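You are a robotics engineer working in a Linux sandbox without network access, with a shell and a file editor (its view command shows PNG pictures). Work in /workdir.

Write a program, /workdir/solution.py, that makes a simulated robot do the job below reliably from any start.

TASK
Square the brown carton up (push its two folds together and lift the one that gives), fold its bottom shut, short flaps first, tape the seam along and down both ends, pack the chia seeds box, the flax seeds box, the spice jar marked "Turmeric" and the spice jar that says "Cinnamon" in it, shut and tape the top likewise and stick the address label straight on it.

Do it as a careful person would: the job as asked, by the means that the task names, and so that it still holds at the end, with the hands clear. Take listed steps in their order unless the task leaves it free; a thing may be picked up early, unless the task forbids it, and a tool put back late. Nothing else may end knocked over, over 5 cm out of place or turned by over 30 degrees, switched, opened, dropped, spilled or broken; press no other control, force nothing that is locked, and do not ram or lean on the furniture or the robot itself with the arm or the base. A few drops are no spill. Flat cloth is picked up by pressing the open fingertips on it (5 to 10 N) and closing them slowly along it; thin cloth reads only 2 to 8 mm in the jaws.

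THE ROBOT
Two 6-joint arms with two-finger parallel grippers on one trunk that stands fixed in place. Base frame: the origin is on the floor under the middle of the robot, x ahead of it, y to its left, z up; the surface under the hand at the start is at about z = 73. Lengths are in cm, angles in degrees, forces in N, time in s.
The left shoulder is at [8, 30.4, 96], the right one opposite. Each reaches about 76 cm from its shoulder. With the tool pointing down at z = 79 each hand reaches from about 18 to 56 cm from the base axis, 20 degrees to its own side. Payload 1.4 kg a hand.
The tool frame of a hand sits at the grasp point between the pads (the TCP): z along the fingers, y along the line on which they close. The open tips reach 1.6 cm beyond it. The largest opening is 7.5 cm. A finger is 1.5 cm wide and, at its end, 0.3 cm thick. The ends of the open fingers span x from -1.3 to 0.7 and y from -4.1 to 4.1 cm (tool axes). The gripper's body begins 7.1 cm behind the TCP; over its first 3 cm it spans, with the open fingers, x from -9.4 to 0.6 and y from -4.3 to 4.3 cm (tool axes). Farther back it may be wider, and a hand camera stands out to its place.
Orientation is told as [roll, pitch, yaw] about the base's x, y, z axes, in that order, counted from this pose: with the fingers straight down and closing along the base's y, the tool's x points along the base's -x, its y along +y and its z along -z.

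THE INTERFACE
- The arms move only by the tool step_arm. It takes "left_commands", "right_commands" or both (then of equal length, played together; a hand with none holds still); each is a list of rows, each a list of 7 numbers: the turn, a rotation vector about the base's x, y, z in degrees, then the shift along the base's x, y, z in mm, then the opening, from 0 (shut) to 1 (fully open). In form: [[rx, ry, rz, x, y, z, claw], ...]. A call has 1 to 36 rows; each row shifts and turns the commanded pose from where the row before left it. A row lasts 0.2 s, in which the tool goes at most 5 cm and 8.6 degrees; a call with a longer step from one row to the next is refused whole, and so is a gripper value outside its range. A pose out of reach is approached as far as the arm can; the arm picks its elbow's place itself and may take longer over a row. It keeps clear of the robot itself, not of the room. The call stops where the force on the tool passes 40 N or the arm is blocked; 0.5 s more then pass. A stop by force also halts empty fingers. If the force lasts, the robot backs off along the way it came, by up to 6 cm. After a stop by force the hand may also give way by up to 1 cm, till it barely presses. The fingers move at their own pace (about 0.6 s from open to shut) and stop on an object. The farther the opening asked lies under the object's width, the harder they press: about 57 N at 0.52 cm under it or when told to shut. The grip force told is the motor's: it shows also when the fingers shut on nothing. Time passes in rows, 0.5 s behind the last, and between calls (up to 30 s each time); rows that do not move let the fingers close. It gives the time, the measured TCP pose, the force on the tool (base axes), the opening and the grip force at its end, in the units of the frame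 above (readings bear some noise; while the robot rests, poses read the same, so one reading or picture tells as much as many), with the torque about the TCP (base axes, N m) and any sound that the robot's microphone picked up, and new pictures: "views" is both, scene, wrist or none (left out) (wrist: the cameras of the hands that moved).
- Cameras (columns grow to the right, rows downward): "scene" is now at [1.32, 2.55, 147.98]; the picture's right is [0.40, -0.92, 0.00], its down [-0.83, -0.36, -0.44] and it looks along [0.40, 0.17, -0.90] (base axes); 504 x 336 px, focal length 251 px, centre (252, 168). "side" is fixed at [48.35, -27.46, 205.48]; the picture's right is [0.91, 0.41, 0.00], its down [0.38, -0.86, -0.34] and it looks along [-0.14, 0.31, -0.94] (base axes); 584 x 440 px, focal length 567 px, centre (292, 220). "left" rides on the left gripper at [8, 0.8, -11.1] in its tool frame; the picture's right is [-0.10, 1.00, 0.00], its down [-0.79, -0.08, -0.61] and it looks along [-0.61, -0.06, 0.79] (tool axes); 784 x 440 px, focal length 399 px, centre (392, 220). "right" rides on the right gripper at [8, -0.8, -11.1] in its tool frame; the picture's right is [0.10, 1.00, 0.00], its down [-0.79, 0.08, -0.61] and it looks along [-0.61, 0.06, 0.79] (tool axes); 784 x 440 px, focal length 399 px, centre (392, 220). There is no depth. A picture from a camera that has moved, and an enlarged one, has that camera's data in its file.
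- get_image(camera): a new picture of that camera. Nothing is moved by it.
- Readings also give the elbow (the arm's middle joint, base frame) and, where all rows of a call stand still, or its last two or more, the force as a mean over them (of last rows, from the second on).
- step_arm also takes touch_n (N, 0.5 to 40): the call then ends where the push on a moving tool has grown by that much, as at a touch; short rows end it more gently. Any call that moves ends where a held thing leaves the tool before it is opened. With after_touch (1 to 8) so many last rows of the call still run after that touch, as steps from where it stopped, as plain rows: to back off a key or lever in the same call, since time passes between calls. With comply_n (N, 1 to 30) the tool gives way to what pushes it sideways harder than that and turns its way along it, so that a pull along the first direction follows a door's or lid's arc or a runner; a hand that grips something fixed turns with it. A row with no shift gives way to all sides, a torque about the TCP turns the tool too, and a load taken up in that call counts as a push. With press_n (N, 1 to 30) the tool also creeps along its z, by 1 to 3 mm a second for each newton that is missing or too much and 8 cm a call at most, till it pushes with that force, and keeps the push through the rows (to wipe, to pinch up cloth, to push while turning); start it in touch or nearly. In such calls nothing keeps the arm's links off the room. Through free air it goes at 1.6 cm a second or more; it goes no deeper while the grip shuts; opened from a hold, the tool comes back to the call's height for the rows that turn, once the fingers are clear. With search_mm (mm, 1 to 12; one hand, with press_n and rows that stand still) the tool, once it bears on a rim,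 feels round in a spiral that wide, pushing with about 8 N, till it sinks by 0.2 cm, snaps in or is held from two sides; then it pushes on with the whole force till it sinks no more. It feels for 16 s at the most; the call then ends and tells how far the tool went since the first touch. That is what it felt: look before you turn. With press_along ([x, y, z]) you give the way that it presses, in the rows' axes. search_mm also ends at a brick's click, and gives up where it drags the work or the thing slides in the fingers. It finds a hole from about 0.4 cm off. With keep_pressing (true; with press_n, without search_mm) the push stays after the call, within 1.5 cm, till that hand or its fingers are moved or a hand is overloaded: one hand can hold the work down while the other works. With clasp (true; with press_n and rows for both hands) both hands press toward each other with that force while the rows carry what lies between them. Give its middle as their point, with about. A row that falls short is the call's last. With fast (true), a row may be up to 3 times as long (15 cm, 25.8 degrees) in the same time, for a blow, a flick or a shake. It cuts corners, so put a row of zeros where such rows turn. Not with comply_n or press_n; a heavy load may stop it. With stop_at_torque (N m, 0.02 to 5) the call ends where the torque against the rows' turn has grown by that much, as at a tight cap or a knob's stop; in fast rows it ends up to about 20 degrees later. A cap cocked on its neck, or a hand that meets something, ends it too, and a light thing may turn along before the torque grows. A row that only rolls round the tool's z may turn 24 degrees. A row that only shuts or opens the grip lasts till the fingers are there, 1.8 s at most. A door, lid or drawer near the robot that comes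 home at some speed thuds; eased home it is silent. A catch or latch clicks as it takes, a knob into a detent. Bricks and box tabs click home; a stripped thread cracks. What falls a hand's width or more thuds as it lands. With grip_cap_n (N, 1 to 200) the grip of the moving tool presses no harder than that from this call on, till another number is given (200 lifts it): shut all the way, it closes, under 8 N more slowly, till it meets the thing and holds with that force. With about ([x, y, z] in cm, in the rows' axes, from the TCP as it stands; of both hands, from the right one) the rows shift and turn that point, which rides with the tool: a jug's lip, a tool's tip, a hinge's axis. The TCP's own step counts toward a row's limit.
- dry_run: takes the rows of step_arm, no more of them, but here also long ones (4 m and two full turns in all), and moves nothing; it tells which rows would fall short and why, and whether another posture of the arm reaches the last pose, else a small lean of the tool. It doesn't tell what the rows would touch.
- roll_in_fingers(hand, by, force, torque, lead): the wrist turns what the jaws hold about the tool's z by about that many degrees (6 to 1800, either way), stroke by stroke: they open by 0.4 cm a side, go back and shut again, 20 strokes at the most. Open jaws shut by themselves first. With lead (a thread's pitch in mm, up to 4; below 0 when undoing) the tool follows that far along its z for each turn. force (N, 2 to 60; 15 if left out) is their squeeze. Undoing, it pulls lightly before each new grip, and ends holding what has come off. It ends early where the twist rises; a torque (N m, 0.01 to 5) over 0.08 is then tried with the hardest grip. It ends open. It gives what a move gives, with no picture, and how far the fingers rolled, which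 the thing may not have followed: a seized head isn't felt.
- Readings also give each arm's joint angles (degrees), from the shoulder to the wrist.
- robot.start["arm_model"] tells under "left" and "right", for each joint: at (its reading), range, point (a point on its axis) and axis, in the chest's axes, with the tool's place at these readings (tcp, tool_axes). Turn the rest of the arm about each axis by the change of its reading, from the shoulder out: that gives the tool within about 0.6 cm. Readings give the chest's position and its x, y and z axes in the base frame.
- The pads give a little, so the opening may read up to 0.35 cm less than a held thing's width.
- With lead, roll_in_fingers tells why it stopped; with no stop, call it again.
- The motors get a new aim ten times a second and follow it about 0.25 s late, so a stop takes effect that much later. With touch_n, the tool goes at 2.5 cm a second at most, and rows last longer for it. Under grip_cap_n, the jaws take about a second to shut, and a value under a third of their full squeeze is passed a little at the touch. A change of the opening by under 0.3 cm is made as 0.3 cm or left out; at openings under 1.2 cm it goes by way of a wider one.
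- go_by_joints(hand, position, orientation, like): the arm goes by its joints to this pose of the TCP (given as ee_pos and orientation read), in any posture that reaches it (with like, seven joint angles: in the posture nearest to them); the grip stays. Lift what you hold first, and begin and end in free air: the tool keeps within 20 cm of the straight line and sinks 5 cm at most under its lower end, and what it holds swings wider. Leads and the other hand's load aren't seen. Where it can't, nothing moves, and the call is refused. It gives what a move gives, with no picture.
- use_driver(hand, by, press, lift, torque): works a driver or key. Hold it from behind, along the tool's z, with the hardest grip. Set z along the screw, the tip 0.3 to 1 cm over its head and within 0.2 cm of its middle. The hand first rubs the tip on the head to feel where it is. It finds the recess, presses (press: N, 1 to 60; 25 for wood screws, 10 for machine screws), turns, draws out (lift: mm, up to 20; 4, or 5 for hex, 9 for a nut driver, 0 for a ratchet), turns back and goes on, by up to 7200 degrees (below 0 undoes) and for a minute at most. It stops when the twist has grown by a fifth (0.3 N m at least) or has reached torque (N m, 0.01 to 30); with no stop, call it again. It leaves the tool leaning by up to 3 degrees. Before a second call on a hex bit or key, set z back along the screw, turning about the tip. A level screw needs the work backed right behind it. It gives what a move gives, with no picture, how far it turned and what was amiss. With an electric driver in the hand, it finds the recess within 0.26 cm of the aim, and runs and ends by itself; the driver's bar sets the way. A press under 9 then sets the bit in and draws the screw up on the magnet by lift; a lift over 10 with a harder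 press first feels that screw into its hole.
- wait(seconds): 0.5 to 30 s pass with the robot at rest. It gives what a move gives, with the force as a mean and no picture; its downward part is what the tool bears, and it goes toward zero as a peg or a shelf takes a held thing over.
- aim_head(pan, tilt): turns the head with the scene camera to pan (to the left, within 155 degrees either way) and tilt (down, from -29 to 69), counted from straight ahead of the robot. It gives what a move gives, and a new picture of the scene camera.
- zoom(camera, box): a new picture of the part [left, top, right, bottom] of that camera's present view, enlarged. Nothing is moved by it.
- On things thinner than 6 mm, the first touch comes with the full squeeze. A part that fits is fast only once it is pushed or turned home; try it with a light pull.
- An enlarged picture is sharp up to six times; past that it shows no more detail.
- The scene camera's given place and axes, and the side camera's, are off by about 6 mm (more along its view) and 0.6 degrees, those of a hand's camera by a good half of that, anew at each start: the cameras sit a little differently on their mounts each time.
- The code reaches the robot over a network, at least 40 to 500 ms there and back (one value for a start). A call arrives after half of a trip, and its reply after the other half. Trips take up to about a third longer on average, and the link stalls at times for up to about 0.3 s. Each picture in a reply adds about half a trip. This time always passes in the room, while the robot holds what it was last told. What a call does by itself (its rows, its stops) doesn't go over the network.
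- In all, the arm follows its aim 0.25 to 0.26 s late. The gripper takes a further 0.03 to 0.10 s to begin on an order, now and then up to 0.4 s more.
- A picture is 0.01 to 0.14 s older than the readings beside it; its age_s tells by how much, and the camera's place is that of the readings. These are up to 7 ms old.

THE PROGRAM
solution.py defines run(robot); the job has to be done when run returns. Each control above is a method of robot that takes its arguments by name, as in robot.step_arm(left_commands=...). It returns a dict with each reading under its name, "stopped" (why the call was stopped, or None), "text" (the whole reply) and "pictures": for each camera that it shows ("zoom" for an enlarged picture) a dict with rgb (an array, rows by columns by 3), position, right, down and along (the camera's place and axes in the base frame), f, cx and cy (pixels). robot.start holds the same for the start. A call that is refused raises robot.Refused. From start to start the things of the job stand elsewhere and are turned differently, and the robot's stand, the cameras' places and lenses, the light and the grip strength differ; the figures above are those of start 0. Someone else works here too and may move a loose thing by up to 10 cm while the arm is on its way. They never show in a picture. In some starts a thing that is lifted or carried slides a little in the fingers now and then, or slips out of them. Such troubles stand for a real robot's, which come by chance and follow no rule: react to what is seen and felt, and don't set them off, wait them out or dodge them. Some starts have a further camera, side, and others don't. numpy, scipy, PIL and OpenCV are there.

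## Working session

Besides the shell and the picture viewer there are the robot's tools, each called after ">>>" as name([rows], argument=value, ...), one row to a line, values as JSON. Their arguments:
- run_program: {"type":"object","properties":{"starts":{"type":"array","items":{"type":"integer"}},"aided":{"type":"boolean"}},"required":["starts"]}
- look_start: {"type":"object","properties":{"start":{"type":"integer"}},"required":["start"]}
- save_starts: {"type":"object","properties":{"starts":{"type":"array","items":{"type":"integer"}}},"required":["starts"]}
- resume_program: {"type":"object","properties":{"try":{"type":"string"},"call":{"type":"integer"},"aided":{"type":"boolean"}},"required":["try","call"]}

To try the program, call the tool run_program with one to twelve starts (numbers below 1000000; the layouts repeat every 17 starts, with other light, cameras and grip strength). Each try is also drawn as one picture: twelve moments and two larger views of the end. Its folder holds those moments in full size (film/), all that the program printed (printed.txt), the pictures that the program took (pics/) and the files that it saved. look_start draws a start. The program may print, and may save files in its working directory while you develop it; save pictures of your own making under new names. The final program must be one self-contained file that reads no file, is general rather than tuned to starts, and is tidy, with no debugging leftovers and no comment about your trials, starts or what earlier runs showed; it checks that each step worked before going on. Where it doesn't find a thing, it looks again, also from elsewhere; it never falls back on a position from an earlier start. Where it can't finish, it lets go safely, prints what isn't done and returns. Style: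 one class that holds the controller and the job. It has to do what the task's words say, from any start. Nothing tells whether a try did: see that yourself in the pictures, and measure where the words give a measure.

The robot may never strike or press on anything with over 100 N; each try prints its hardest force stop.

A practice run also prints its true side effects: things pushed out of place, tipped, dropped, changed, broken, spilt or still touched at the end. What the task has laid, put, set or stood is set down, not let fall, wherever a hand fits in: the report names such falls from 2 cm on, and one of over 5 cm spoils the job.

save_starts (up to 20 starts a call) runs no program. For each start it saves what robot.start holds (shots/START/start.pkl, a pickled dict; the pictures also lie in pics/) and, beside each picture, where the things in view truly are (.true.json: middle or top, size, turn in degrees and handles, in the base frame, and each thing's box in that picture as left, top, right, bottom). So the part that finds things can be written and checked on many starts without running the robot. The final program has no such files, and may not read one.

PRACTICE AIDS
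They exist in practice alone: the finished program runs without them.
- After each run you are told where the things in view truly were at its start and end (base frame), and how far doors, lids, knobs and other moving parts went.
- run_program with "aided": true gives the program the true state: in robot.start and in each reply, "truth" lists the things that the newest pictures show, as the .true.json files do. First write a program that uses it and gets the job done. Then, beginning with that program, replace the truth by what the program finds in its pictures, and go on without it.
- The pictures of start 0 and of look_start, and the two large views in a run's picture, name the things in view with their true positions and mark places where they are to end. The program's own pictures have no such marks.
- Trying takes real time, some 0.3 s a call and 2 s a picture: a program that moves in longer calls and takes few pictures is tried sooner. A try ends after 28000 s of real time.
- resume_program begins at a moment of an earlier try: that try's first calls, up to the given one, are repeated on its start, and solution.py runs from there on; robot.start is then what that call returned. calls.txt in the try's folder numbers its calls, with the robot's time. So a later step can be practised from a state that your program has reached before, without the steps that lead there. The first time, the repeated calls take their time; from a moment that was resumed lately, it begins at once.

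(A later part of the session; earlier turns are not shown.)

```bash
cd /workdir; ./build && python3 tools/lint.py && md5sum solution.py && cp solution.py /tmp/final_152.py && rm -rf src_152 && cp -r src src_152
```

```text
lines 2794 over 120: 79 over 130: 0 over 140: 0
['print(']
c0f9b94b733324f3d1cee3952cd28667  solution.py
```

```bash
cd /workdir && cat src/k_pack.py
```

```text
    # ------------------------------------------------------------ packing

    def check_thing(self, name, hand):
        """Looks at a thing with the head and with a hand close to it. Returns the shift from where it was thought to be."""
        known, size = self.things[name], self.sizes[name]
        others = self.obstacles([name, 'table', 'trays', 'robot', 'room'])
        pictures = [dict(picture, solids=others)
                    for picture in (self.hand_picture(hand), self.look(corners(self.solids[name][0])))]
        fits = {posture: fit_model(pictures, self.model_of(name, known, posture), known, (.6, .6, 4), (.4, .2, .1, .05))
                for posture in self.dropped.get(name, [size])}
        values, quality = fits[size]
        seen = sum(edge_points(picture, self.model_of(name, known), known, .05)[2] for picture in pictures)
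        self.note('check', values - known, quality, seen, *[q for _, q in fits.values()] * (len(fits) > 1))
        best = max(fits, key=lambda posture: fits[posture][1])
        if fits[best][1] > max(quality + .03, .25):
            self.dropped[name] = [best]
            raise Trouble(f'the {name} rests on another side')
        if seen > 12 and quality < (.12 if fallen(size) else .2) * seen / (seen + 10):
            raise Trouble(f'the {name} is no longer where it was')
        return np.r_[(values - known)[:2], 0] * (seen > 12)

    def goods_takes(self, hand, name, grip, place):
        """Rows of poses that come down on one of the goods at a place, one for each way round. Also their ratings and turns."""
        turns = np.arange(0, 360, 15 if self.sizes[name] == JAR_SIZES[0] else 180)
        takes = shift(np.outer([7, 4.4, 0], Z)) @ (place @ turn(Z, turns) @ grip)[:, None]
        return takes, self.rate(hand, takes, self.obstacles([name]), opening=jaws_for(self.sizes[name]), other=()), turns

    def goods_plan(self, hand, name, grip, lowered, obstacles, cost):
        """How a hand takes one of the goods with a grip and lowers it through one of some rows of poses."""
        size = self.sizes[name]
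        takes, taking, turns = self.goods_takes(hand, name, grip, self.place_of(name))
        self.load[hand] = goods_load(size, grip)
        lowering = self.rate(hand, lowered @ grip, obstacles, opening=max(4.6, size[1] + .5), other=())
        self.load[hand] = None
        ground = self.solids['table'] + self.solids['trays']
        lowering = np.minimum(lowering, self.rate(hand, lowered[:, -1:] @ grip, ground, other=()))
        upside_down = turns / 400 * (size == JAR_SIZES[1])
        first = np.argmax(taking - abs(self.solve(hand, takes[:, -1])[0][:, 5]) / 500 - upside_down)
        last = np.argmax(lowering - cost)
        return {'rating': min(taking[first], lowering[last]), 'hand': hand, 'grip': grip, 'take': takes[first],
                'lowering': lowering[last], 'lowered': lowered[last], 'cost': cost[last] + upside_down[first]}

    def packing_plans(self, name):
        """Ways to stand one of the goods in its place in the carton. Over the flaps it may be tilted for more reach.

        On a second try the last jar swings in from the end wall, which clears its place should the other have fallen.
        """
        jar, swings = name in JARS, [0, 10, 13] if self.whim and name == JARS[-1] else [0]
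        heading, inset, tilt, swing = grid([-90, -80, -102, -115] if jar else [-90], [0, .25], [0, 15, 28, 40], swings)
        along, across = PLACES[name]
        places = carton_top(self.carton) @ standing(along - np.sign(along) * inset, across, heading, -HEIGHT)
        lifts, shares = np.array([HEIGHT + FLAP + 1.2, 13, 9, 5, 2.5, 0]), np.array([1, .85, .65, .45, .28, .12])
        swung = turn(self.carton['frame'][:3, 1], np.outer(swing, [0, .5, 1, 1, 1, 0]), 14 * Z) @ pose(places[:, None, :3, :3])
        obstacles = self.obstacles(['table', name] + [('lower', wall) for wall in range(4)])
        plans = []
        for hand, side in SIDE.items():
            axis = np.cross(unit((places[0, :3, 3] - (6, 30 * side, 0)) * (1, 1, 0)), Z)
            lowered = shift(np.outer(lifts, Z) + places[:, None, :3, 3]) @ turn(axis, np.outer(tilt, shares), 6.5 * Z) @ swung
            plans += [self.goods_plan(hand, name, goods_grip(self.sizes[name], lean, offset), lowered, obstacles,
                                      tilt / 500 + inset / 2 - swing / 12 + abs(lean - 15) / 200 + offset**2 / 10)
                      for lean, offset in zip(*grid(np.arange(0, 41, 5), [0] if jar else [1.1, 1.5, 2]))]
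        return plans

    def free_spots(self, name, hand):
        """Free spots near one of the goods that are handy for a hand: x, y, the heading from its shoulder, and a cost."""
        x, y = grid(np.arange(self.table_edge + 4, 60, 1.), np.arange(-25, 45, 1.))
        points = np.column_stack([x, y, 0 * x + TABLE + 5])
        tray, half = self.solids['trays'][0]
        off_rim = abs(box_distance(points, (tray, half + 99 * Z)))
        room = np.min([box_distance(points, solid) for solid in self.obstacles(['table', 'trays', 'robot', name])], 0)
        offsets = points - (6, 30 * SIDE[hand], 0)
        radius, heading = np.hypot(*offsets.T[:2]), np.degrees(np.arctan2(offsets[:, 1], offsets[:, 0]))
        in_carton = np.linalg.norm(points - self.carton['frame'][:3, 3], axis=1) < 15
        cost = np.max([4 * radius - 182, radius - 38, 30 - radius], 0) + np.hypot(*(points - self.things[name]).T[:2]) / 3
        cost += 9 * (np.maximum(6 - room, 0) + np.maximum(4 - off_rim, 0) + 9 * in_carton)
        return np.column_stack([x, y, heading, cost / 50])[np.argsort(cost)[:36:3]]

    def standing_plans(self, name, spots, twists, grips):
        """Ways to stand one of the goods on one of some spots, turned by one of some twists, with one of some grips."""
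        index, twist = grid(range(len(spots)), twists)
        x, y, heading, cost = spots[index].T
        frames = standing(x, y, heading + twist, self.floor_at(x, y)) @ np.linalg.inv(own_foot(self.sizes[name]))
        lowered, obstacles = shift(np.outer([8, 2.5, 0], Z)) @ frames[:, None], self.obstacles(['table', 'trays', name])
        return [self.goods_plan(hand, name, goods_grip(self.sizes[name], lean, 0, side), lowered, obstacles,
                                cost + abs(lean - 15) / 200) for hand in SIDE for lean, side in grips]

    def stand_goods_up(self, name):
        """Stands one of the goods that has fallen over up again, and looks for it anew."""
        spots = np.vstack([self.free_spots(name, hand) for hand in SIDE])
        plans = self.standing_plans(name, spots, np.arange(0, 360, 30), list(zip(*grid([25, 35, 45, 55], [1, -1]))))
        plan = self.best_plan(f'stand the {name} up', plans)
        self.note('stand up', name, plan['hand'], plan['rating'], plan['take'][-1, :3, 2], plan['lowered'][-1, :3, 3])
        self.carry_goods(name, plan['hand'], plan['grip'], plan['take'], plan['lowered'])
        self.park()
        self.dropped[name] = THINGS[name][2]
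        self.find_things([name], self.overview())
        if fallen(self.sizes[name]):
            raise Trouble(f'the {name} does not stand')

    def relay_plans(self, name, plans):
        """Ways to move one of the goods to a spot from which one of the plans for packing it can be carried out."""
        plans = sorted(plans, key=lambda plan: -plan['lowering'])[:6]
        spots = self.free_spots(name, plans[0]['hand'])
        spots = spots if name in JARS else np.vstack([spots + (0, 0, twist, 0) for twist in (0, 15, -15)])
        for spot in spots:
            place = standing(*spot[:3], self.floor_at(*spot[:2]))
            spot[3] -= max(min(self.goods_takes(plan['hand'], name, plan['grip'], place)[1].max(), plan['lowering'], .45)
                           for plan in plans)
        twists = np.arange(0, 360, 15 if name in JARS else 180)
        return self.standing_plans(name, spots, twists, [(lean, 1) for lean in range(-45, 46, 15)])

    def pack(self, name):
        """Takes one of the goods and stands it in the carton, by way of a handier spot if need be."""
        if fallen(self.sizes[name]):
            self.stand_goods_up(name)
        for attempt in range(2):
            plans = self.packing_plans(name)
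            direct = attempt or max(plan['rating'] for plan in plans) > .15
            plan = self.best_plan('pack the ' + name, plans if direct else self.relay_plans(name, plans))
            self.note(name, direct, plan['hand'], plan['rating'], plan['grip'][:3, 2], plan['lowered'][-1, :3, 3])
            self.carry_goods(name, plan['hand'], plan['grip'], plan['take'], plan['lowered'])
            if direct:
                self.packed[name], self.solids[name] = np.linalg.inv(self.carton['frame']) @ plan['lowered'][-1], []
                self.check_packed(name, plan['hand'])
                self.settle_packet(name, plan)
                return

    def check_packed(self, name, hand):
        """Takes the hand away and measures the carton and, if the head can see it, the thing just put in."""
        self.park(hand)
        self.check_carton(skew=0, flaps=3)
        if name not in JARS:
            place = self.carton['frame'] @ self.packed[name]
            picture = dict(self.look(corners(slab(place, self.sizes[name]))), solids=carton_solids(self.carton))
            guesses = [(*apply(place, offset * X)[:2], yaw_of(place)) for offset in np.arange(-.8, 3, .8)]
            values, quality = fit_best([picture], lambda v: packet_model(v, place[2, 3], self.sizes[name]), guesses,
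                                       (.5, .5, 4), blurs=(.35, .18, .08))
            self.note('packed', apply(np.linalg.inv(self.carton['frame']), np.r_[values[:2], 0])[:2], values[2] - yaw_of(place), quality)
            if quality > .2:
                self.packed[name] = np.linalg.inv(self.carton['frame']) @ standing(*values, place[2, 3])

    def settle_packet(self, name, plan):
        """Slides a packet towards the far wall if it has come down so near that the jar in front of it would not fit."""
        hand, planned = plan['hand'], plan['lowered']
        for _ in range(2):
            short = PLACES[name][1] - self.packed[name][1, 3]
            if short < .4:
                return
            ahead = short * self.carton['frame'][:3, 1]
            moved_by = (self.carton['frame'] @ self.packed[name] - planned[-1])[:3, 3] * (1, 1, 0)
            way = shift(moved_by + .7 * ahead) @ planned @ plan['grip']
            self.travel(hand, way[0], 5.4, hold=1)
            correction = self.steer(hand, way, step=1.2)
            self.grip(hand, 0, hold=7, grip_cap_n=10)
            pushed = shift(ahead + .1 * Z) @ way[-1] @ correction
            self.move(hand, pushing(pushed, ahead / short), step=.4, hold=3)
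            self.let_go(hand, pushed, way)
            self.packed[name] = shift(short * Y) @ self.packed[name]
            self.check_packed(name, hand)

    def carry_goods(self, name, hand, grip, take, lowered):
        size, way = self.sizes[name], lowered @ grip
        self.park(OTHER[hand])
        self.travel(hand, take[1], jaws_for(size), hold=2)
        take = shift(self.check_thing(name, hand)) @ take
        self.steer(hand, [take[1], shift(1.3 * Z) @ take[2], take[2]])
        self.grip(hand, 0, hold=7, grip_cap_n=20 if name in JARS or fallen(size) else 16)
        self.note('width', self.width(hand), self.fingertip(hand) - apply(take[2], TIP * Z))
        if abs(self.width(hand) - size[1] + .1) > .5:
            raise Trouble('did not get hold of the ' + name)
        self.load[hand], self.solids[name] = dict(goods_load(size, grip), name=name, taken=take[2]), []
        self.move(hand, take[0], step=1.2, hold=0)
        self.travel(hand, way[0], hold=1)
        correction = self.steer(hand, [*way[:-1], shift(.9 * Z) @ way[-1]], step=1.2)
        self.move(hand, shift(-.2 * Z) @ way[-1] @ correction, step=.5, hold=2)
        self.note('down', self.fingertip(hand) - apply(way[-1], TIP * Z))
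        self.load[hand], self.solids[name] = None, [slab(lowered[-1], size)]
        foot = lowered[-1] @ own_foot(size)
        self.things[name] = np.r_[foot[:2, 3], yaw_of(foot)]
        self.let_go(hand, way[-1] @ correction, way)

    def let_go(self, hand, frame, way):
        """Opens a hand a little at a pose, lifts it straight off the thing and takes it back along the way it came."""
        self.move(hand, frame, opening=self.width(hand) + 1, hold=3)
        self.move(hand, shift(2.5 * Z) @ frame, step=.6)
        self.move(hand, *way[-3::-1][:3], hold=0)
```

>>> run_program(starts=[273,274,275,276,277,278,279,280,281,282,283,284])

```text
start 273: the program ran to its end; ended at 1289 s after 447 calls; force stops 0; side effects: none; picture: runs/152_start273/film.png
truly, at the start (base frame, cm): brown carton middle [40.9, -8.2, 73.2], turned -102.0 degrees; chia seeds box middle [47.4, 16.7, 77.2], turned 97.0 degrees; brown carton inside top [36.8, -7.4, 79.8], turned -102.0 degrees; flax seeds box middle [46.8, 27.3, 77.2], turned 88.0 degrees; spice jar middle [55.9, 17.3, 77.0], turned 103.0 degrees; spice jar middle [55.3, 27.8, 77.0], turned 85.0 degrees; address label middle [37.0, 21.3, 81.0], turned 93.0 degrees; brown carton left bottom flap middle [33.8, -4.2, 73.8], turned to 0.0 degrees (shut 90.0, open 0.0); brown carton front bottom flap middle [32.9, -6.6, 73.2], turned to 0.0 degrees (shut 90.0, open 0.0); brown carton back bottom flap middle [30.3, -19.3, 74.0], turned to 0.0 degrees (shut 90.0, open 0.0); brown carton left wall middle [41.4, -5.8, 73.8], turned to 2.0 degrees (shut 90.0, open 0.0); brown carton back wall middle [38.3, -20.9, 74.0], turned to 178.0 degrees (shut 90.0, open 0.0); brown carton left top flap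 middle [49.0, -7.3, 73.8], turned to 0.0 degrees (shut 90.0, open 0.0); brown carton front top flap middle [48.9, -9.8, 73.2], turned to 0.0 degrees (shut 90.0, open 0.0); label feeder middle [33.2, 21.1, 77.2], turned 93.0 degrees; brown carton back top flap middle [46.3, -22.6, 74.0], turned to 0.0 degrees (shut 90.0, open 0.0)
truly, at the end (base frame, cm): brown carton middle [41.0, -12.0, 78.0], turned -100.0 degrees; chia seeds box middle [36.0, -14.5, 77.4], turned 169.0 degrees; brown carton inside top [34.5, -10.8, 73.8], turned -100.0 degrees; flax seeds box middle [37.2, -8.0, 77.4], turned 169.0 degrees; spice jar middle [30.7, -12.0, 77.1], turned -128.0 degrees; spice jar middle [62.4, 15.5, 75.8], turned 59.0 degrees; address label middle [37.0, 21.3, 81.0], turned 93.0 degrees; red tape gun middle [44.9, -50.2, 76.4], turned 25.0 degrees; parcel fittings tray middle [44.3, -49.3, 73.4], turned -79.0 degrees; brown carton right top flap middle [32.9, -19.9, 85.7], turned to 0.0 degrees (shut 90.0, open 0.0); brown carton right wall middle [32.8, -19.9, 78.0], turned to 89.7 degrees (shut 90.0, open 0.0); label feeder middle [33.2, 21.1, 77.2], turned 93.0 degrees
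truly, parts that move: brown carton left bottom flap turns from 90 (shut) to 0 (open) degrees: 0 at the start, 0 to 106.4 on the way, 89.9 at the end; brown carton front bottom flap turns from 90 (shut) to 0 (open) degrees: 0 at the start, -0.2 to 90.4 on the way, 90.2 at the end; brown carton back bottom flap turns from 90 (shut) to 0 (open) degrees: 0 at the start, -12.7 to 90.4 on the way, 90.2 at the end; brown carton left wall turns from 90 (shut) to 0 (open) degrees: 2 at the start, 2 to 91.7 on the way, 89.7 at the end; brown carton back wall turns from 90 (shut) to 0 (open) degrees: 178 at the start, 45 to 178 on the way, 90.3 at the end; brown carton left top flap turns from 90 (shut) to 0 (open) degrees: 0 at the start, 0 to 0 on the way, -0 at the end; brown carton front top flap turns from 90 (shut) to 0 (open) degrees: 0 at the start, -10.6 to 1.5 on the way, 0.4 at the end; brown carton back top flap turns from 90 (shut) to 0 (open) degrees: 0 at the start, 0 to 1.6 on the way, 1 at the end
Setback: an arm was stopped: stopped in row 6 (left hand): the held thing left the tool; the commanded pose is now the measured one.
Setback: found no way to stand the cinnamon jar up.
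Setback: found no way to stand the cinnamon jar up.
Setback: found no way to stand the cinnamon jar up.
Setback: found no way to stand the cinnamon jar up.
Gave up: found no way to stand the cinnamon jar up. Not done: pack the cinnamon jar, fold the short top flaps, fold the long top flaps, tape the top, stick the label on, put the tape gun back, take the hands away

start 274: the program ran to its end; ended at 1744 s after 587 calls; force stops 0; side effects: none; picture: runs/152_start274/film.png
truly, at the start (base frame, cm): brown carton middle [40.4, -9.9, 73.2], turned -94.0 degrees; chia seeds box middle [32.5, 17.2, 77.2], turned 21.0 degrees; brown carton inside top [36.2, -9.7, 79.8], turned -94.0 degrees; flax seeds box middle [42.7, 20.4, 77.2], turned 12.0 degrees; spice jar middle [35.2, 9.1, 77.0], turned 27.0 degrees; spice jar middle [45.2, 12.2, 77.0], turned 9.0 degrees; address label middle [34.5, 28.4, 81.0], turned 17.0 degrees; lid middle [35.2, 9.1, 79.9], turned 27.0 degrees; label feeder middle [33.3, 32.0, 77.2], turned 17.0 degrees; brown carton left bottom flap middle [32.8, -6.9, 73.8], turned to 0.0 degrees (shut 90.0, open 0.0); lid middle [45.2, 12.2, 79.9], turned 9.0 degrees; brown carton front bottom flap middle [32.2, -9.4, 73.2], turned to 0.0 degrees (shut 90.0, open 0.0); parcel parts tray middle [36.3, 22.6, 73.4], turned 17.0 degrees; brown carton left wall middle [40.5, -7.4, 73.8], turned to 2.0 degrees (shut 90.0, open 0.0); brown carton back bottom flap middle [31.4, -22.4, 74.0], turned to 0.0 degrees (shut 90.0, open 0.0); brown carton back wall middle [39.5, -22.9, 74.0], turned to 178.0 degrees (shut 90.0, open 0.0)
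truly, at the end (base frame, cm): chia seeds box middle [50.3, -19.7, 77.4], turned 42.0 degrees; spice jar middle [46.0, -23.4, 77.2], turned 23.0 degrees; address label middle [48.4, -16.6, 83.0], turned -136.0 degrees; red tape gun middle [38.2, -45.6, 76.4], turned -4.0 degrees; parcel fittings tray middle [37.9, -45.6, 73.4], turned -93.0 degrees; label feeder middle [33.3, 32.0, 77.2], turned 17.0 degrees; brown carton back wall middle [41.3, -23.3, 78.0], turned to 90.4 degrees (shut 90.0, open 0.0); brown carton back top flap middle [43.8, -21.0, 82.8], turned to 90.2 degrees (shut 90.0, open 0.0); lid middle [46.0, -23.4, 80.2], turned 23.0 degrees
truly, parts that move: brown carton left bottom flap turns from 90 (shut) to 0 (open) degrees: 0 at the start, 0 to 108.4 on the way, 89.6 at the end; brown carton front bottom flap turns from 90 (shut) to 0 (open) degrees: 0 at the start, -5.4 to 90.4 on the way, 90 at the end; brown carton left wall turns from 90 (shut) to 0 (open) degrees: 2 at the start, 2 to 89.6 on the way, 89.6 at the end; brown carton back bottom flap turns from 90 (shut) to 0 (open) degrees: 0 at the start, -13.8 to 90.4 on the way, 90 at the end; brown carton back wall turns from 90 (shut) to 0 (open) degrees: 178 at the start, 49.7 to 178 on the way, 90.4 at the end; brown carton left top flap turns from 90 (shut) to 0 (open) degrees: 0 at the start, 0 to 99.9 on the way, 89.9 at the end; brown carton front top flap turns from 90 (shut) to 0 (open) degrees: 0 at the start, -17 to 90.4 on the way, 90.2 at the end; brown carton back top flap turns from 90 (shut) to 0 (open) degrees: 0 at the start, 0 to 90.4 on the way, 90.2 at the end
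The carton is packed, taped and labelled.

start 275: the program ran to its end; ended at 1724 s after 581 calls; force stops 0; side effects: none; picture: runs/152_start275/film.png
truly, at the start (base frame, cm): brown carton middle [47.2, -14.4, 73.2], turned -86.0 degrees; chia seeds box middle [43.1, 16.8, 77.2], turned -76.0 degrees; brown carton inside top [43.0, -14.6, 79.8], turned -86.0 degrees; flax seeds box middle [45.0, 6.3, 77.2], turned -85.0 degrees; spice jar middle [34.7, 15.1, 77.0], turned -70.0 degrees; spice jar middle [36.6, 4.7, 77.0], turned -88.0 degrees; address label middle [53.9, 13.5, 81.0], turned -80.0 degrees; lid middle [36.6, 4.7, 79.9], turned -88.0 degrees; brown carton left bottom flap middle [39.3, -12.3, 73.8], turned to 0.0 degrees (shut 90.0, open 0.0); brown carton front bottom flap middle [39.1, -14.9, 73.2], turned to 0.0 degrees (shut 90.0, open 0.0); brown carton left wall middle [47.1, -11.9, 73.8], turned to 2.0 degrees (shut 90.0, open 0.0); brown carton back bottom flap middle [39.9, -27.8, 74.0], turned to 0.0 degrees (shut 90.0, open 0.0); lid middle [34.7, 15.1, 79.9], turned -70.0 degrees; brown carton back wall middle [48.0, -27.3, 74.0], turned to 178.0 degrees (shut 90.0, open 0.0); brown carton left top flap middle [54.8, -11.4, 73.8], turned to 0.0 degrees (shut 90.0, open 0.0); brown carton front top flap middle [55.3, -13.9, 73.2], turned to 0.0 degrees (shut 90.0, open 0.0)
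truly, at the end (base frame, cm): chia seeds box middle [50.8, -19.9, 77.4], turned 41.0 degrees; brown carton inside top [46.7, -18.9, 73.8], turned -48.0 degrees; flax seeds box middle [46.3, -14.9, 77.4], turned 41.0 degrees; spice jar middle [46.3, -23.9, 77.2], turned -92.0 degrees; spice jar middle [42.2, -18.1, 77.2], turned -91.0 degrees; address label middle [48.6, -16.8, 83.0], turned -139.0 degrees; parcel fittings tray middle [48.9, -50.4, 73.4], turned -89.0 degrees; red tape gun middle [48.9, -50.0, 76.4], turned 1.0 degrees; brown carton back wall middle [41.8, -23.4, 78.0], turned to 90.4 degrees (shut 90.0, open 0.0); brown carton back top flap middle [44.2, -21.2, 82.8], turned to 90.2 degrees (shut 90.0, open 0.0); lid middle [46.3, -23.9, 80.2], turned -92.0 degrees
truly, parts that move: brown carton left bottom flap turns from 90 (shut) to 0 (open) degrees: 0 at the start, 0 to 108.6 on the way, 89.6 at the end; brown carton front bottom flap turns from 90 (shut) to 0 (open) degrees: 0 at the start, -1.5 to 90.4 on the way, 90 at the end; brown carton left wall turns from 90 (shut) to 0 (open) degrees: 2 at the start, 2 to 133.8 on the way, 89.6 at the end; brown carton back bottom flap turns from 90 (shut) to 0 (open) degrees: 0 at the start, -12.9 to 90.4 on the way, 90 at the end; brown carton back wall turns from 90 (shut) to 0 (open) degrees: 178 at the start, 46.2 to 178 on the way, 90.4 at the end; brown carton left top flap turns from 90 (shut) to 0 (open) degrees: 0 at the start, 0 to 99.9 on the way, 89.9 at the end; brown carton front top flap turns from 90 (shut) to 0 (open) degrees: 0 at the start, -12.1 to 90.4 on the way, 90.2 at the end; brown carton right bottom flap turns from 90 (shut) to 0 (open) degrees: -0 at the start, -0.7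 to 109.2 on the way, 89.6 at the end
The carton is packed, taped and labelled.

start 276: the program ran to its end; ended at 1457 s after 537 calls; force stops 0; side effects: kit cinnamon/cap was dropped, not set down; picture: runs/152_start276/film.png
truly, at the start (base frame, cm): brown carton middle [51.7, -6.3, 73.2], turned -82.0 degrees; chia seeds box middle [52.4, 25.7, 77.2], turned -93.0 degrees; brown carton inside top [47.5, -6.9, 79.8], turned -82.0 degrees; flax seeds box middle [51.0, 15.1, 77.2], turned -102.0 degrees; spice jar middle [44.0, 26.6, 77.0], turned -87.0 degrees; spice jar middle [42.6, 16.2, 77.0], turned -105.0 degrees; address label middle [61.7, 19.2, 81.0], turned -97.0 degrees; brown carton left bottom flap middle [43.7, -4.9, 73.8], turned to 0.0 degrees (shut 90.0, open 0.0); brown carton front bottom flap middle [43.7, -7.5, 73.2], turned to 0.0 degrees (shut 90.0, open 0.0); brown carton back bottom flap middle [45.5, -20.3, 74.0], turned to 0.0 degrees (shut 90.0, open 0.0); brown carton left wall middle [51.4, -3.8, 73.8], turned to 2.0 degrees (shut 90.0, open 0.0); brown carton back wall middle [53.5, -19.2, 74.0], turned to 178.0 degrees (shut 90.0, open 0.0); lid middle [42.6, 16.2, 79.9], turned -105.0 degrees; brown carton left top flap middle [59.0, -2.7, 73.8], turned to 0.0 degrees (shut 90.0, open 0.0); brown carton front top flap middle [59.8, -5.2, 73.2], turned to 0.0 degrees (shut 90.0, open 0.0); lid middle [44.0, 26.6, 79.9], turned -87.0 degrees
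truly, at the end (base frame, cm): brown carton middle [49.6, -12.4, 78.0], turned -100.0 degrees; chia seeds box middle [44.7, -14.7, 77.4], turned 168.0 degrees; brown carton inside top [43.0, -11.2, 73.8], turned -100.0 degrees; flax seeds box middle [45.7, -8.4, 77.4], turned -9.0 degrees; spice jar middle [39.2, -13.8, 77.2], turned -123.0 degrees; spice jar middle [42.9, 3.5, 75.2], turned -97.0 degrees; address label middle [61.7, 19.2, 81.0], turned -97.0 degrees; brown carton right top flap middle [41.5, -20.3, 85.7], turned to -0.0 degrees (shut 90.0, open 0.0); red tape gun middle [53.4, -46.0, 76.4], turned 35.0 degrees; parcel fittings tray middle [54.4, -44.2, 73.4], turned -89.0 degrees
truly, parts that move: brown carton left bottom flap turns from 90 (shut) to 0 (open) degrees: 0 at the start, 0 to 104.2 on the way, 89.9 at the end; brown carton front bottom flap turns from 90 (shut) to 0 (open) degrees: 0 at the start, -0.1 to 90.4 on the way, 90.2 at the end; brown carton back bottom flap turns from 90 (shut) to 0 (open) degrees: 0 at the start, -13.4 to 90.4 on the way, 90.2 at the end; brown carton left wall turns from 90 (shut) to 0 (open) degrees: 2 at the start, 2 to 91.8 on the way, 89.7 at the end; brown carton back wall turns from 90 (shut) to 0 (open) degrees: 178 at the start, 45 to 178 on the way, 90.3 at the end; brown carton left top flap turns from 90 (shut) to 0 (open) degrees: 0 at the start, 0 to 0 on the way, 0 at the end; brown carton front top flap turns from 90 (shut) to 0 (open) degrees: 0 at the start, -9.7 to 1.5 on the way, 0.7 at the end; brown carton back top flap turns from 90 (shut) to 0 (open) degrees: 0 at the start, 0 to 2.3 on the way, 1.3 at the end
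Setback: an arm was stopped: stopped in row 6 (right hand): the held thing left the tool; the commanded pose is now the measured one.
Setback: an arm was stopped: stopped in row 1 (right hand): the held thing left the tool; the commanded pose is now the measured one.
Setback: found no way to stand the cinnamon jar up.
Setback: found no way to stand the cinnamon jar up.
Setback: found no way to stand the cinnamon jar up.
Setback: found no way to stand the cinnamon jar up.
Gave up: found no way to stand the cinnamon jar up. Not done: pack the cinnamon jar, fold the short top flaps, fold the long top flaps, tape the top, stick the label on, put the tape gun back, take the hands away

start 277: the program ran to its end; ended at 1782 s after 601 calls; force stops 0; side effects: none; picture: runs/152_start277/film.png
truly, at the start (base frame, cm): brown carton middle [34.4, -13.4, 73.2], turned -92.0 degrees; chia seeds box middle [36.9, 15.4, 77.2], turned -87.0 degrees; brown carton inside top [30.2, -13.3, 79.8], turned -92.0 degrees; flax seeds box middle [36.7, 4.7, 77.2], turned -96.0 degrees; spice jar middle [28.4, 15.4, 77.0], turned -81.0 degrees; spice jar middle [28.2, 4.9, 77.0], turned -99.0 degrees; address label middle [46.9, 10.0, 81.0], turned -91.0 degrees; lid middle [28.4, 15.4, 79.9], turned -81.0 degrees; lid middle [28.2, 4.9, 79.9], turned -99.0 degrees; brown carton left bottom flap middle [26.7, -10.7, 73.8], turned to 0.0 degrees (shut 90.0, open 0.0); brown carton left wall middle [34.5, -10.9, 73.8], turned to 2.0 degrees (shut 90.0, open 0.0); brown carton front bottom flap middle [26.3, -13.2, 73.2], turned to 0.0 degrees (shut 90.0, open 0.0); brown carton back wall middle [34.1, -26.4, 74.0], turned to 178.0 degrees (shut 90.0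, open 0.0); brown carton back bottom flap middle [25.9, -26.2, 74.0], turned to 0.0 degrees (shut 90.0, open 0.0); parcel parts tray middle [40.8, 10.1, 73.4], turned -91.0 degrees; brown carton left top flap middle [42.2, -11.1, 73.8], turned to 0.0 degrees (shut 90.0, open 0.0)
truly, at the end (base frame, cm): brown carton middle [52.1, -14.5, 78.0], turned -49.0 degrees; chia seeds box middle [50.9, -19.6, 77.4], turned -140.0 degrees; flax seeds box middle [46.8, -14.9, 77.4], turned 40.0 degrees; spice jar middle [46.7, -23.5, 77.2], turned 0.0 degrees; spice jar middle [42.1, -18.2, 77.2], turned -130.0 degrees; address label middle [49.0, -16.6, 83.0], turned -138.0 degrees; red tape gun middle [39.3, -48.4, 76.4], turned -3.0 degrees; parcel fittings tray middle [39.4, -48.6, 73.4], turned -93.0 degrees; brown carton back wall middle [42.1, -23.3, 78.0], turned to 90.4 degrees (shut 90.0, open 0.0); brown carton back top flap middle [44.6, -21.2, 82.8], turned to 90.2 degrees (shut 90.0, open 0.0)
truly, parts that move: brown carton left bottom flap turns from 90 (shut) to 0 (open) degrees: 0 at the start, 0 to 108.2 on the way, 89.6 at the end; brown carton left wall turns from 90 (shut) to 0 (open) degrees: 2 at the start, 2 to 135 on the way, 89.6 at the end; brown carton front bottom flap turns from 90 (shut) to 0 (open) degrees: 0 at the start, -0.1 to 90.4 on the way, 90 at the end; brown carton back wall turns from 90 (shut) to 0 (open) degrees: 178 at the start, 45 to 178 on the way, 90.4 at the end; brown carton back bottom flap turns from 90 (shut) to 0 (open) degrees: 0 at the start, -13.5 to 90.4 on the way, 90 at the end; brown carton left top flap turns from 90 (shut) to 0 (open) degrees: 0 at the start, 0 to 98.7 on the way, 89.9 at the end; brown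 carton front top flap turns from 90 (shut) to 0 (open) degrees: 0 at the start, -10.2 to 90.4 on the way, 90.2 at the end; brown carton back top flap turns from 90 (shut) to 0 (open) degrees: 0 at the start, 0 to 90.4 on the way, 90.2 at the end
Setback: an arm was stopped: stopped in row 7 (right hand): the held thing left the tool; the commanded pose is now the measured one.
The carton is packed, taped and labelled.

start 278: the program ran to its end; ended at 1818 s after 643 calls; force stops 0; side effects: none; picture: runs/152_start278/film.png
truly, at the start (base frame, cm): brown carton middle [44.8, -28.2, 73.2], turned 29.0 degrees; chia seeds box middle [45.8, 25.4, 77.2], turned -154.0 degrees; brown carton inside top [46.8, -31.9, 79.8], turned 29.0 degrees; flax seeds box middle [35.9, 21.4, 77.2], turned -163.0 degrees; spice jar middle [42.4, 33.2, 77.0], turned -148.0 degrees; spice jar middle [32.7, 29.2, 77.0], turned -166.0 degrees; address label middle [44.8, 14.1, 81.0], turned -158.0 degrees; lid middle [32.7, 29.2, 79.9], turned -166.0 degrees; brown carton left top flap middle [38.9, -22.6, 73.8], turned to 0.0 degrees (shut 90.0, open 0.0); lid middle [42.4, 33.2, 79.9], turned -148.0 degrees; brown carton front top flap middle [40.9, -21.0, 73.2], turned to 0.0 degrees (shut 90.0, open 0.0); brown carton left wall middle [42.6, -29.4, 73.8], turned to 2.0 degrees (shut 90.0, open 0.0); brown carton back top flap middle [52.3, -14.8, 74.0], turned to 0.0 degrees (shut 90.0, open 0.0); brown carton right top flap middle [54.7, -14.0, 73.4], turned to -0.0 degrees (shut 90.0, open 0.0); label feeder middle [46.3, 10.6, 77.2], turned -158.0 degrees; brown carton back wall middle [56.2, -22.0, 74.0], turned to 178.0 degrees (shut 90.0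, open 0.0)
truly, at the end (base frame, cm): chia seeds box middle [51.2, -20.2, 77.4], turned -140.0 degrees; brown carton inside top [47.1, -19.1, 73.8], turned -50.0 degrees; flax seeds box middle [46.7, -15.2, 77.4], turned -139.0 degrees; spice jar middle [46.8, -24.0, 77.2], turned -108.0 degrees; spice jar middle [42.2, -18.7, 77.2], turned -137.0 degrees; address label middle [49.1, -17.0, 83.0], turned -139.0 degrees; red tape gun middle [44.7, -57.4, 76.4], turned -8.0 degrees; parcel fittings tray middle [44.4, -57.5, 73.4], turned -98.0 degrees; brown carton back wall middle [42.0, -23.5, 78.0], turned to 90.6 degrees (shut 90.0, open 0.0)
truly, parts that move: brown carton left top flap turns from 90 (shut) to 0 (open) degrees: 0 at the start, 0 to 100.1 on the way, 89.9 at the end; brown carton front top flap turns from 90 (shut) to 0 (open) degrees: 0 at the start, -10 to 90.4 on the way, 90.2 at the end; brown carton left wall turns from 90 (shut) to 0 (open) degrees: 2 at the start, 2 to 132.4 on the way, 89.4 at the end; brown carton back top flap turns from 90 (shut) to 0 (open) degrees: 0 at the start, 0 to 90.4 on the way, 90.2 at the end; brown carton right top flap turns from 90 (shut) to 0 (open) degrees: -0 at the start, -0 to 100.2 on the way, 89.9 at the end; brown carton back wall turns from 90 (shut) to 0 (open) degrees: 178 at the start, 47.6 to 178 on the way, 90.6 at the end; brown carton left bottom flap turns from 90 (shut) to 0 (open) degrees: 0 at the start, 0 to 110.2 on the way, 89.6 at the end; brown carton front bottom flap turns from 90 (shut) to 0 (open) degrees: 0 at the start, -1.9 to 90.4 on the way, 90 at the end
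The carton is packed, taped and labelled.

start 279: the program ran to its end; ended at 1498 s after 567 calls; force stops 0; side effects: none; picture: runs/152_start279/film.png
truly, at the start (base frame, cm): brown carton middle [34.3, -18.7, 73.2], turned -83.0 degrees; chia seeds box middle [34.0, 18.4, 77.2], turned -86.0 degrees; brown carton inside top [30.1, -19.3, 79.8], turned -83.0 degrees; flax seeds box middle [34.1, 7.7, 77.2], turned -95.0 degrees; spice jar middle [25.5, 18.2, 77.0], turned -80.0 degrees; spice jar middle [25.6, 7.7, 77.0], turned -98.0 degrees; address label middle [44.1, 13.3, 81.0], turned -90.0 degrees; lid middle [25.5, 18.2, 79.9], turned -80.0 degrees; lid middle [25.6, 7.7, 79.9], turned -98.0 degrees; brown carton left wall middle [34.0, -16.2, 73.8], turned to 2.0 degrees (shut 90.0, open 0.0); brown carton left bottom flap middle [26.3, -17.2, 73.8], turned to 0.0 degrees (shut 90.0, open 0.0); parcel parts tray middle [38.0, 13.3, 73.4], turned -90.0 degrees; brown carton front bottom flap middle [26.2, -19.7, 73.2], turned to 0.0 degrees (shut 90.0, open 0.0); brown carton left top flap middle [41.7, -15.3, 73.8], turned to 0.0 degrees (shut 90.0, open 0.0); label feeder middle [47.9, 13.3, 77.2], turned -90.0 degrees; brown carton front top flap middle [42.4, -17.7, 73.2], turned to 0.0 degrees (shut 90.0, open 0.0)
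truly, at the end (base frame, cm): chia seeds box middle [51.4, -19.9, 77.4], turned 41.0 degrees; brown carton inside top [47.5, -19.0, 73.8], turned -49.0 degrees; flax seeds box middle [47.2, -14.9, 77.4], turned 41.0 degrees; spice jar middle [47.3, -24.0, 77.2], turned 36.0 degrees; spice jar middle [42.6, -18.6, 77.2], turned -132.0 degrees; address label middle [49.7, -16.8, 83.0], turned -140.0 degrees; red tape gun middle [38.3, -56.0, 76.4], turned -1.0 degrees; parcel fittings tray middle [38.6, -56.3, 73.4], turned -90.0 degrees; brown carton back wall middle [42.5, -23.4, 78.0], turned to 90.5 degrees (shut 90.0, open 0.0); brown carton back top flap middle [45.0, -21.3, 82.8], turned to 90.2 degrees (shut 90.0, open 0.0)
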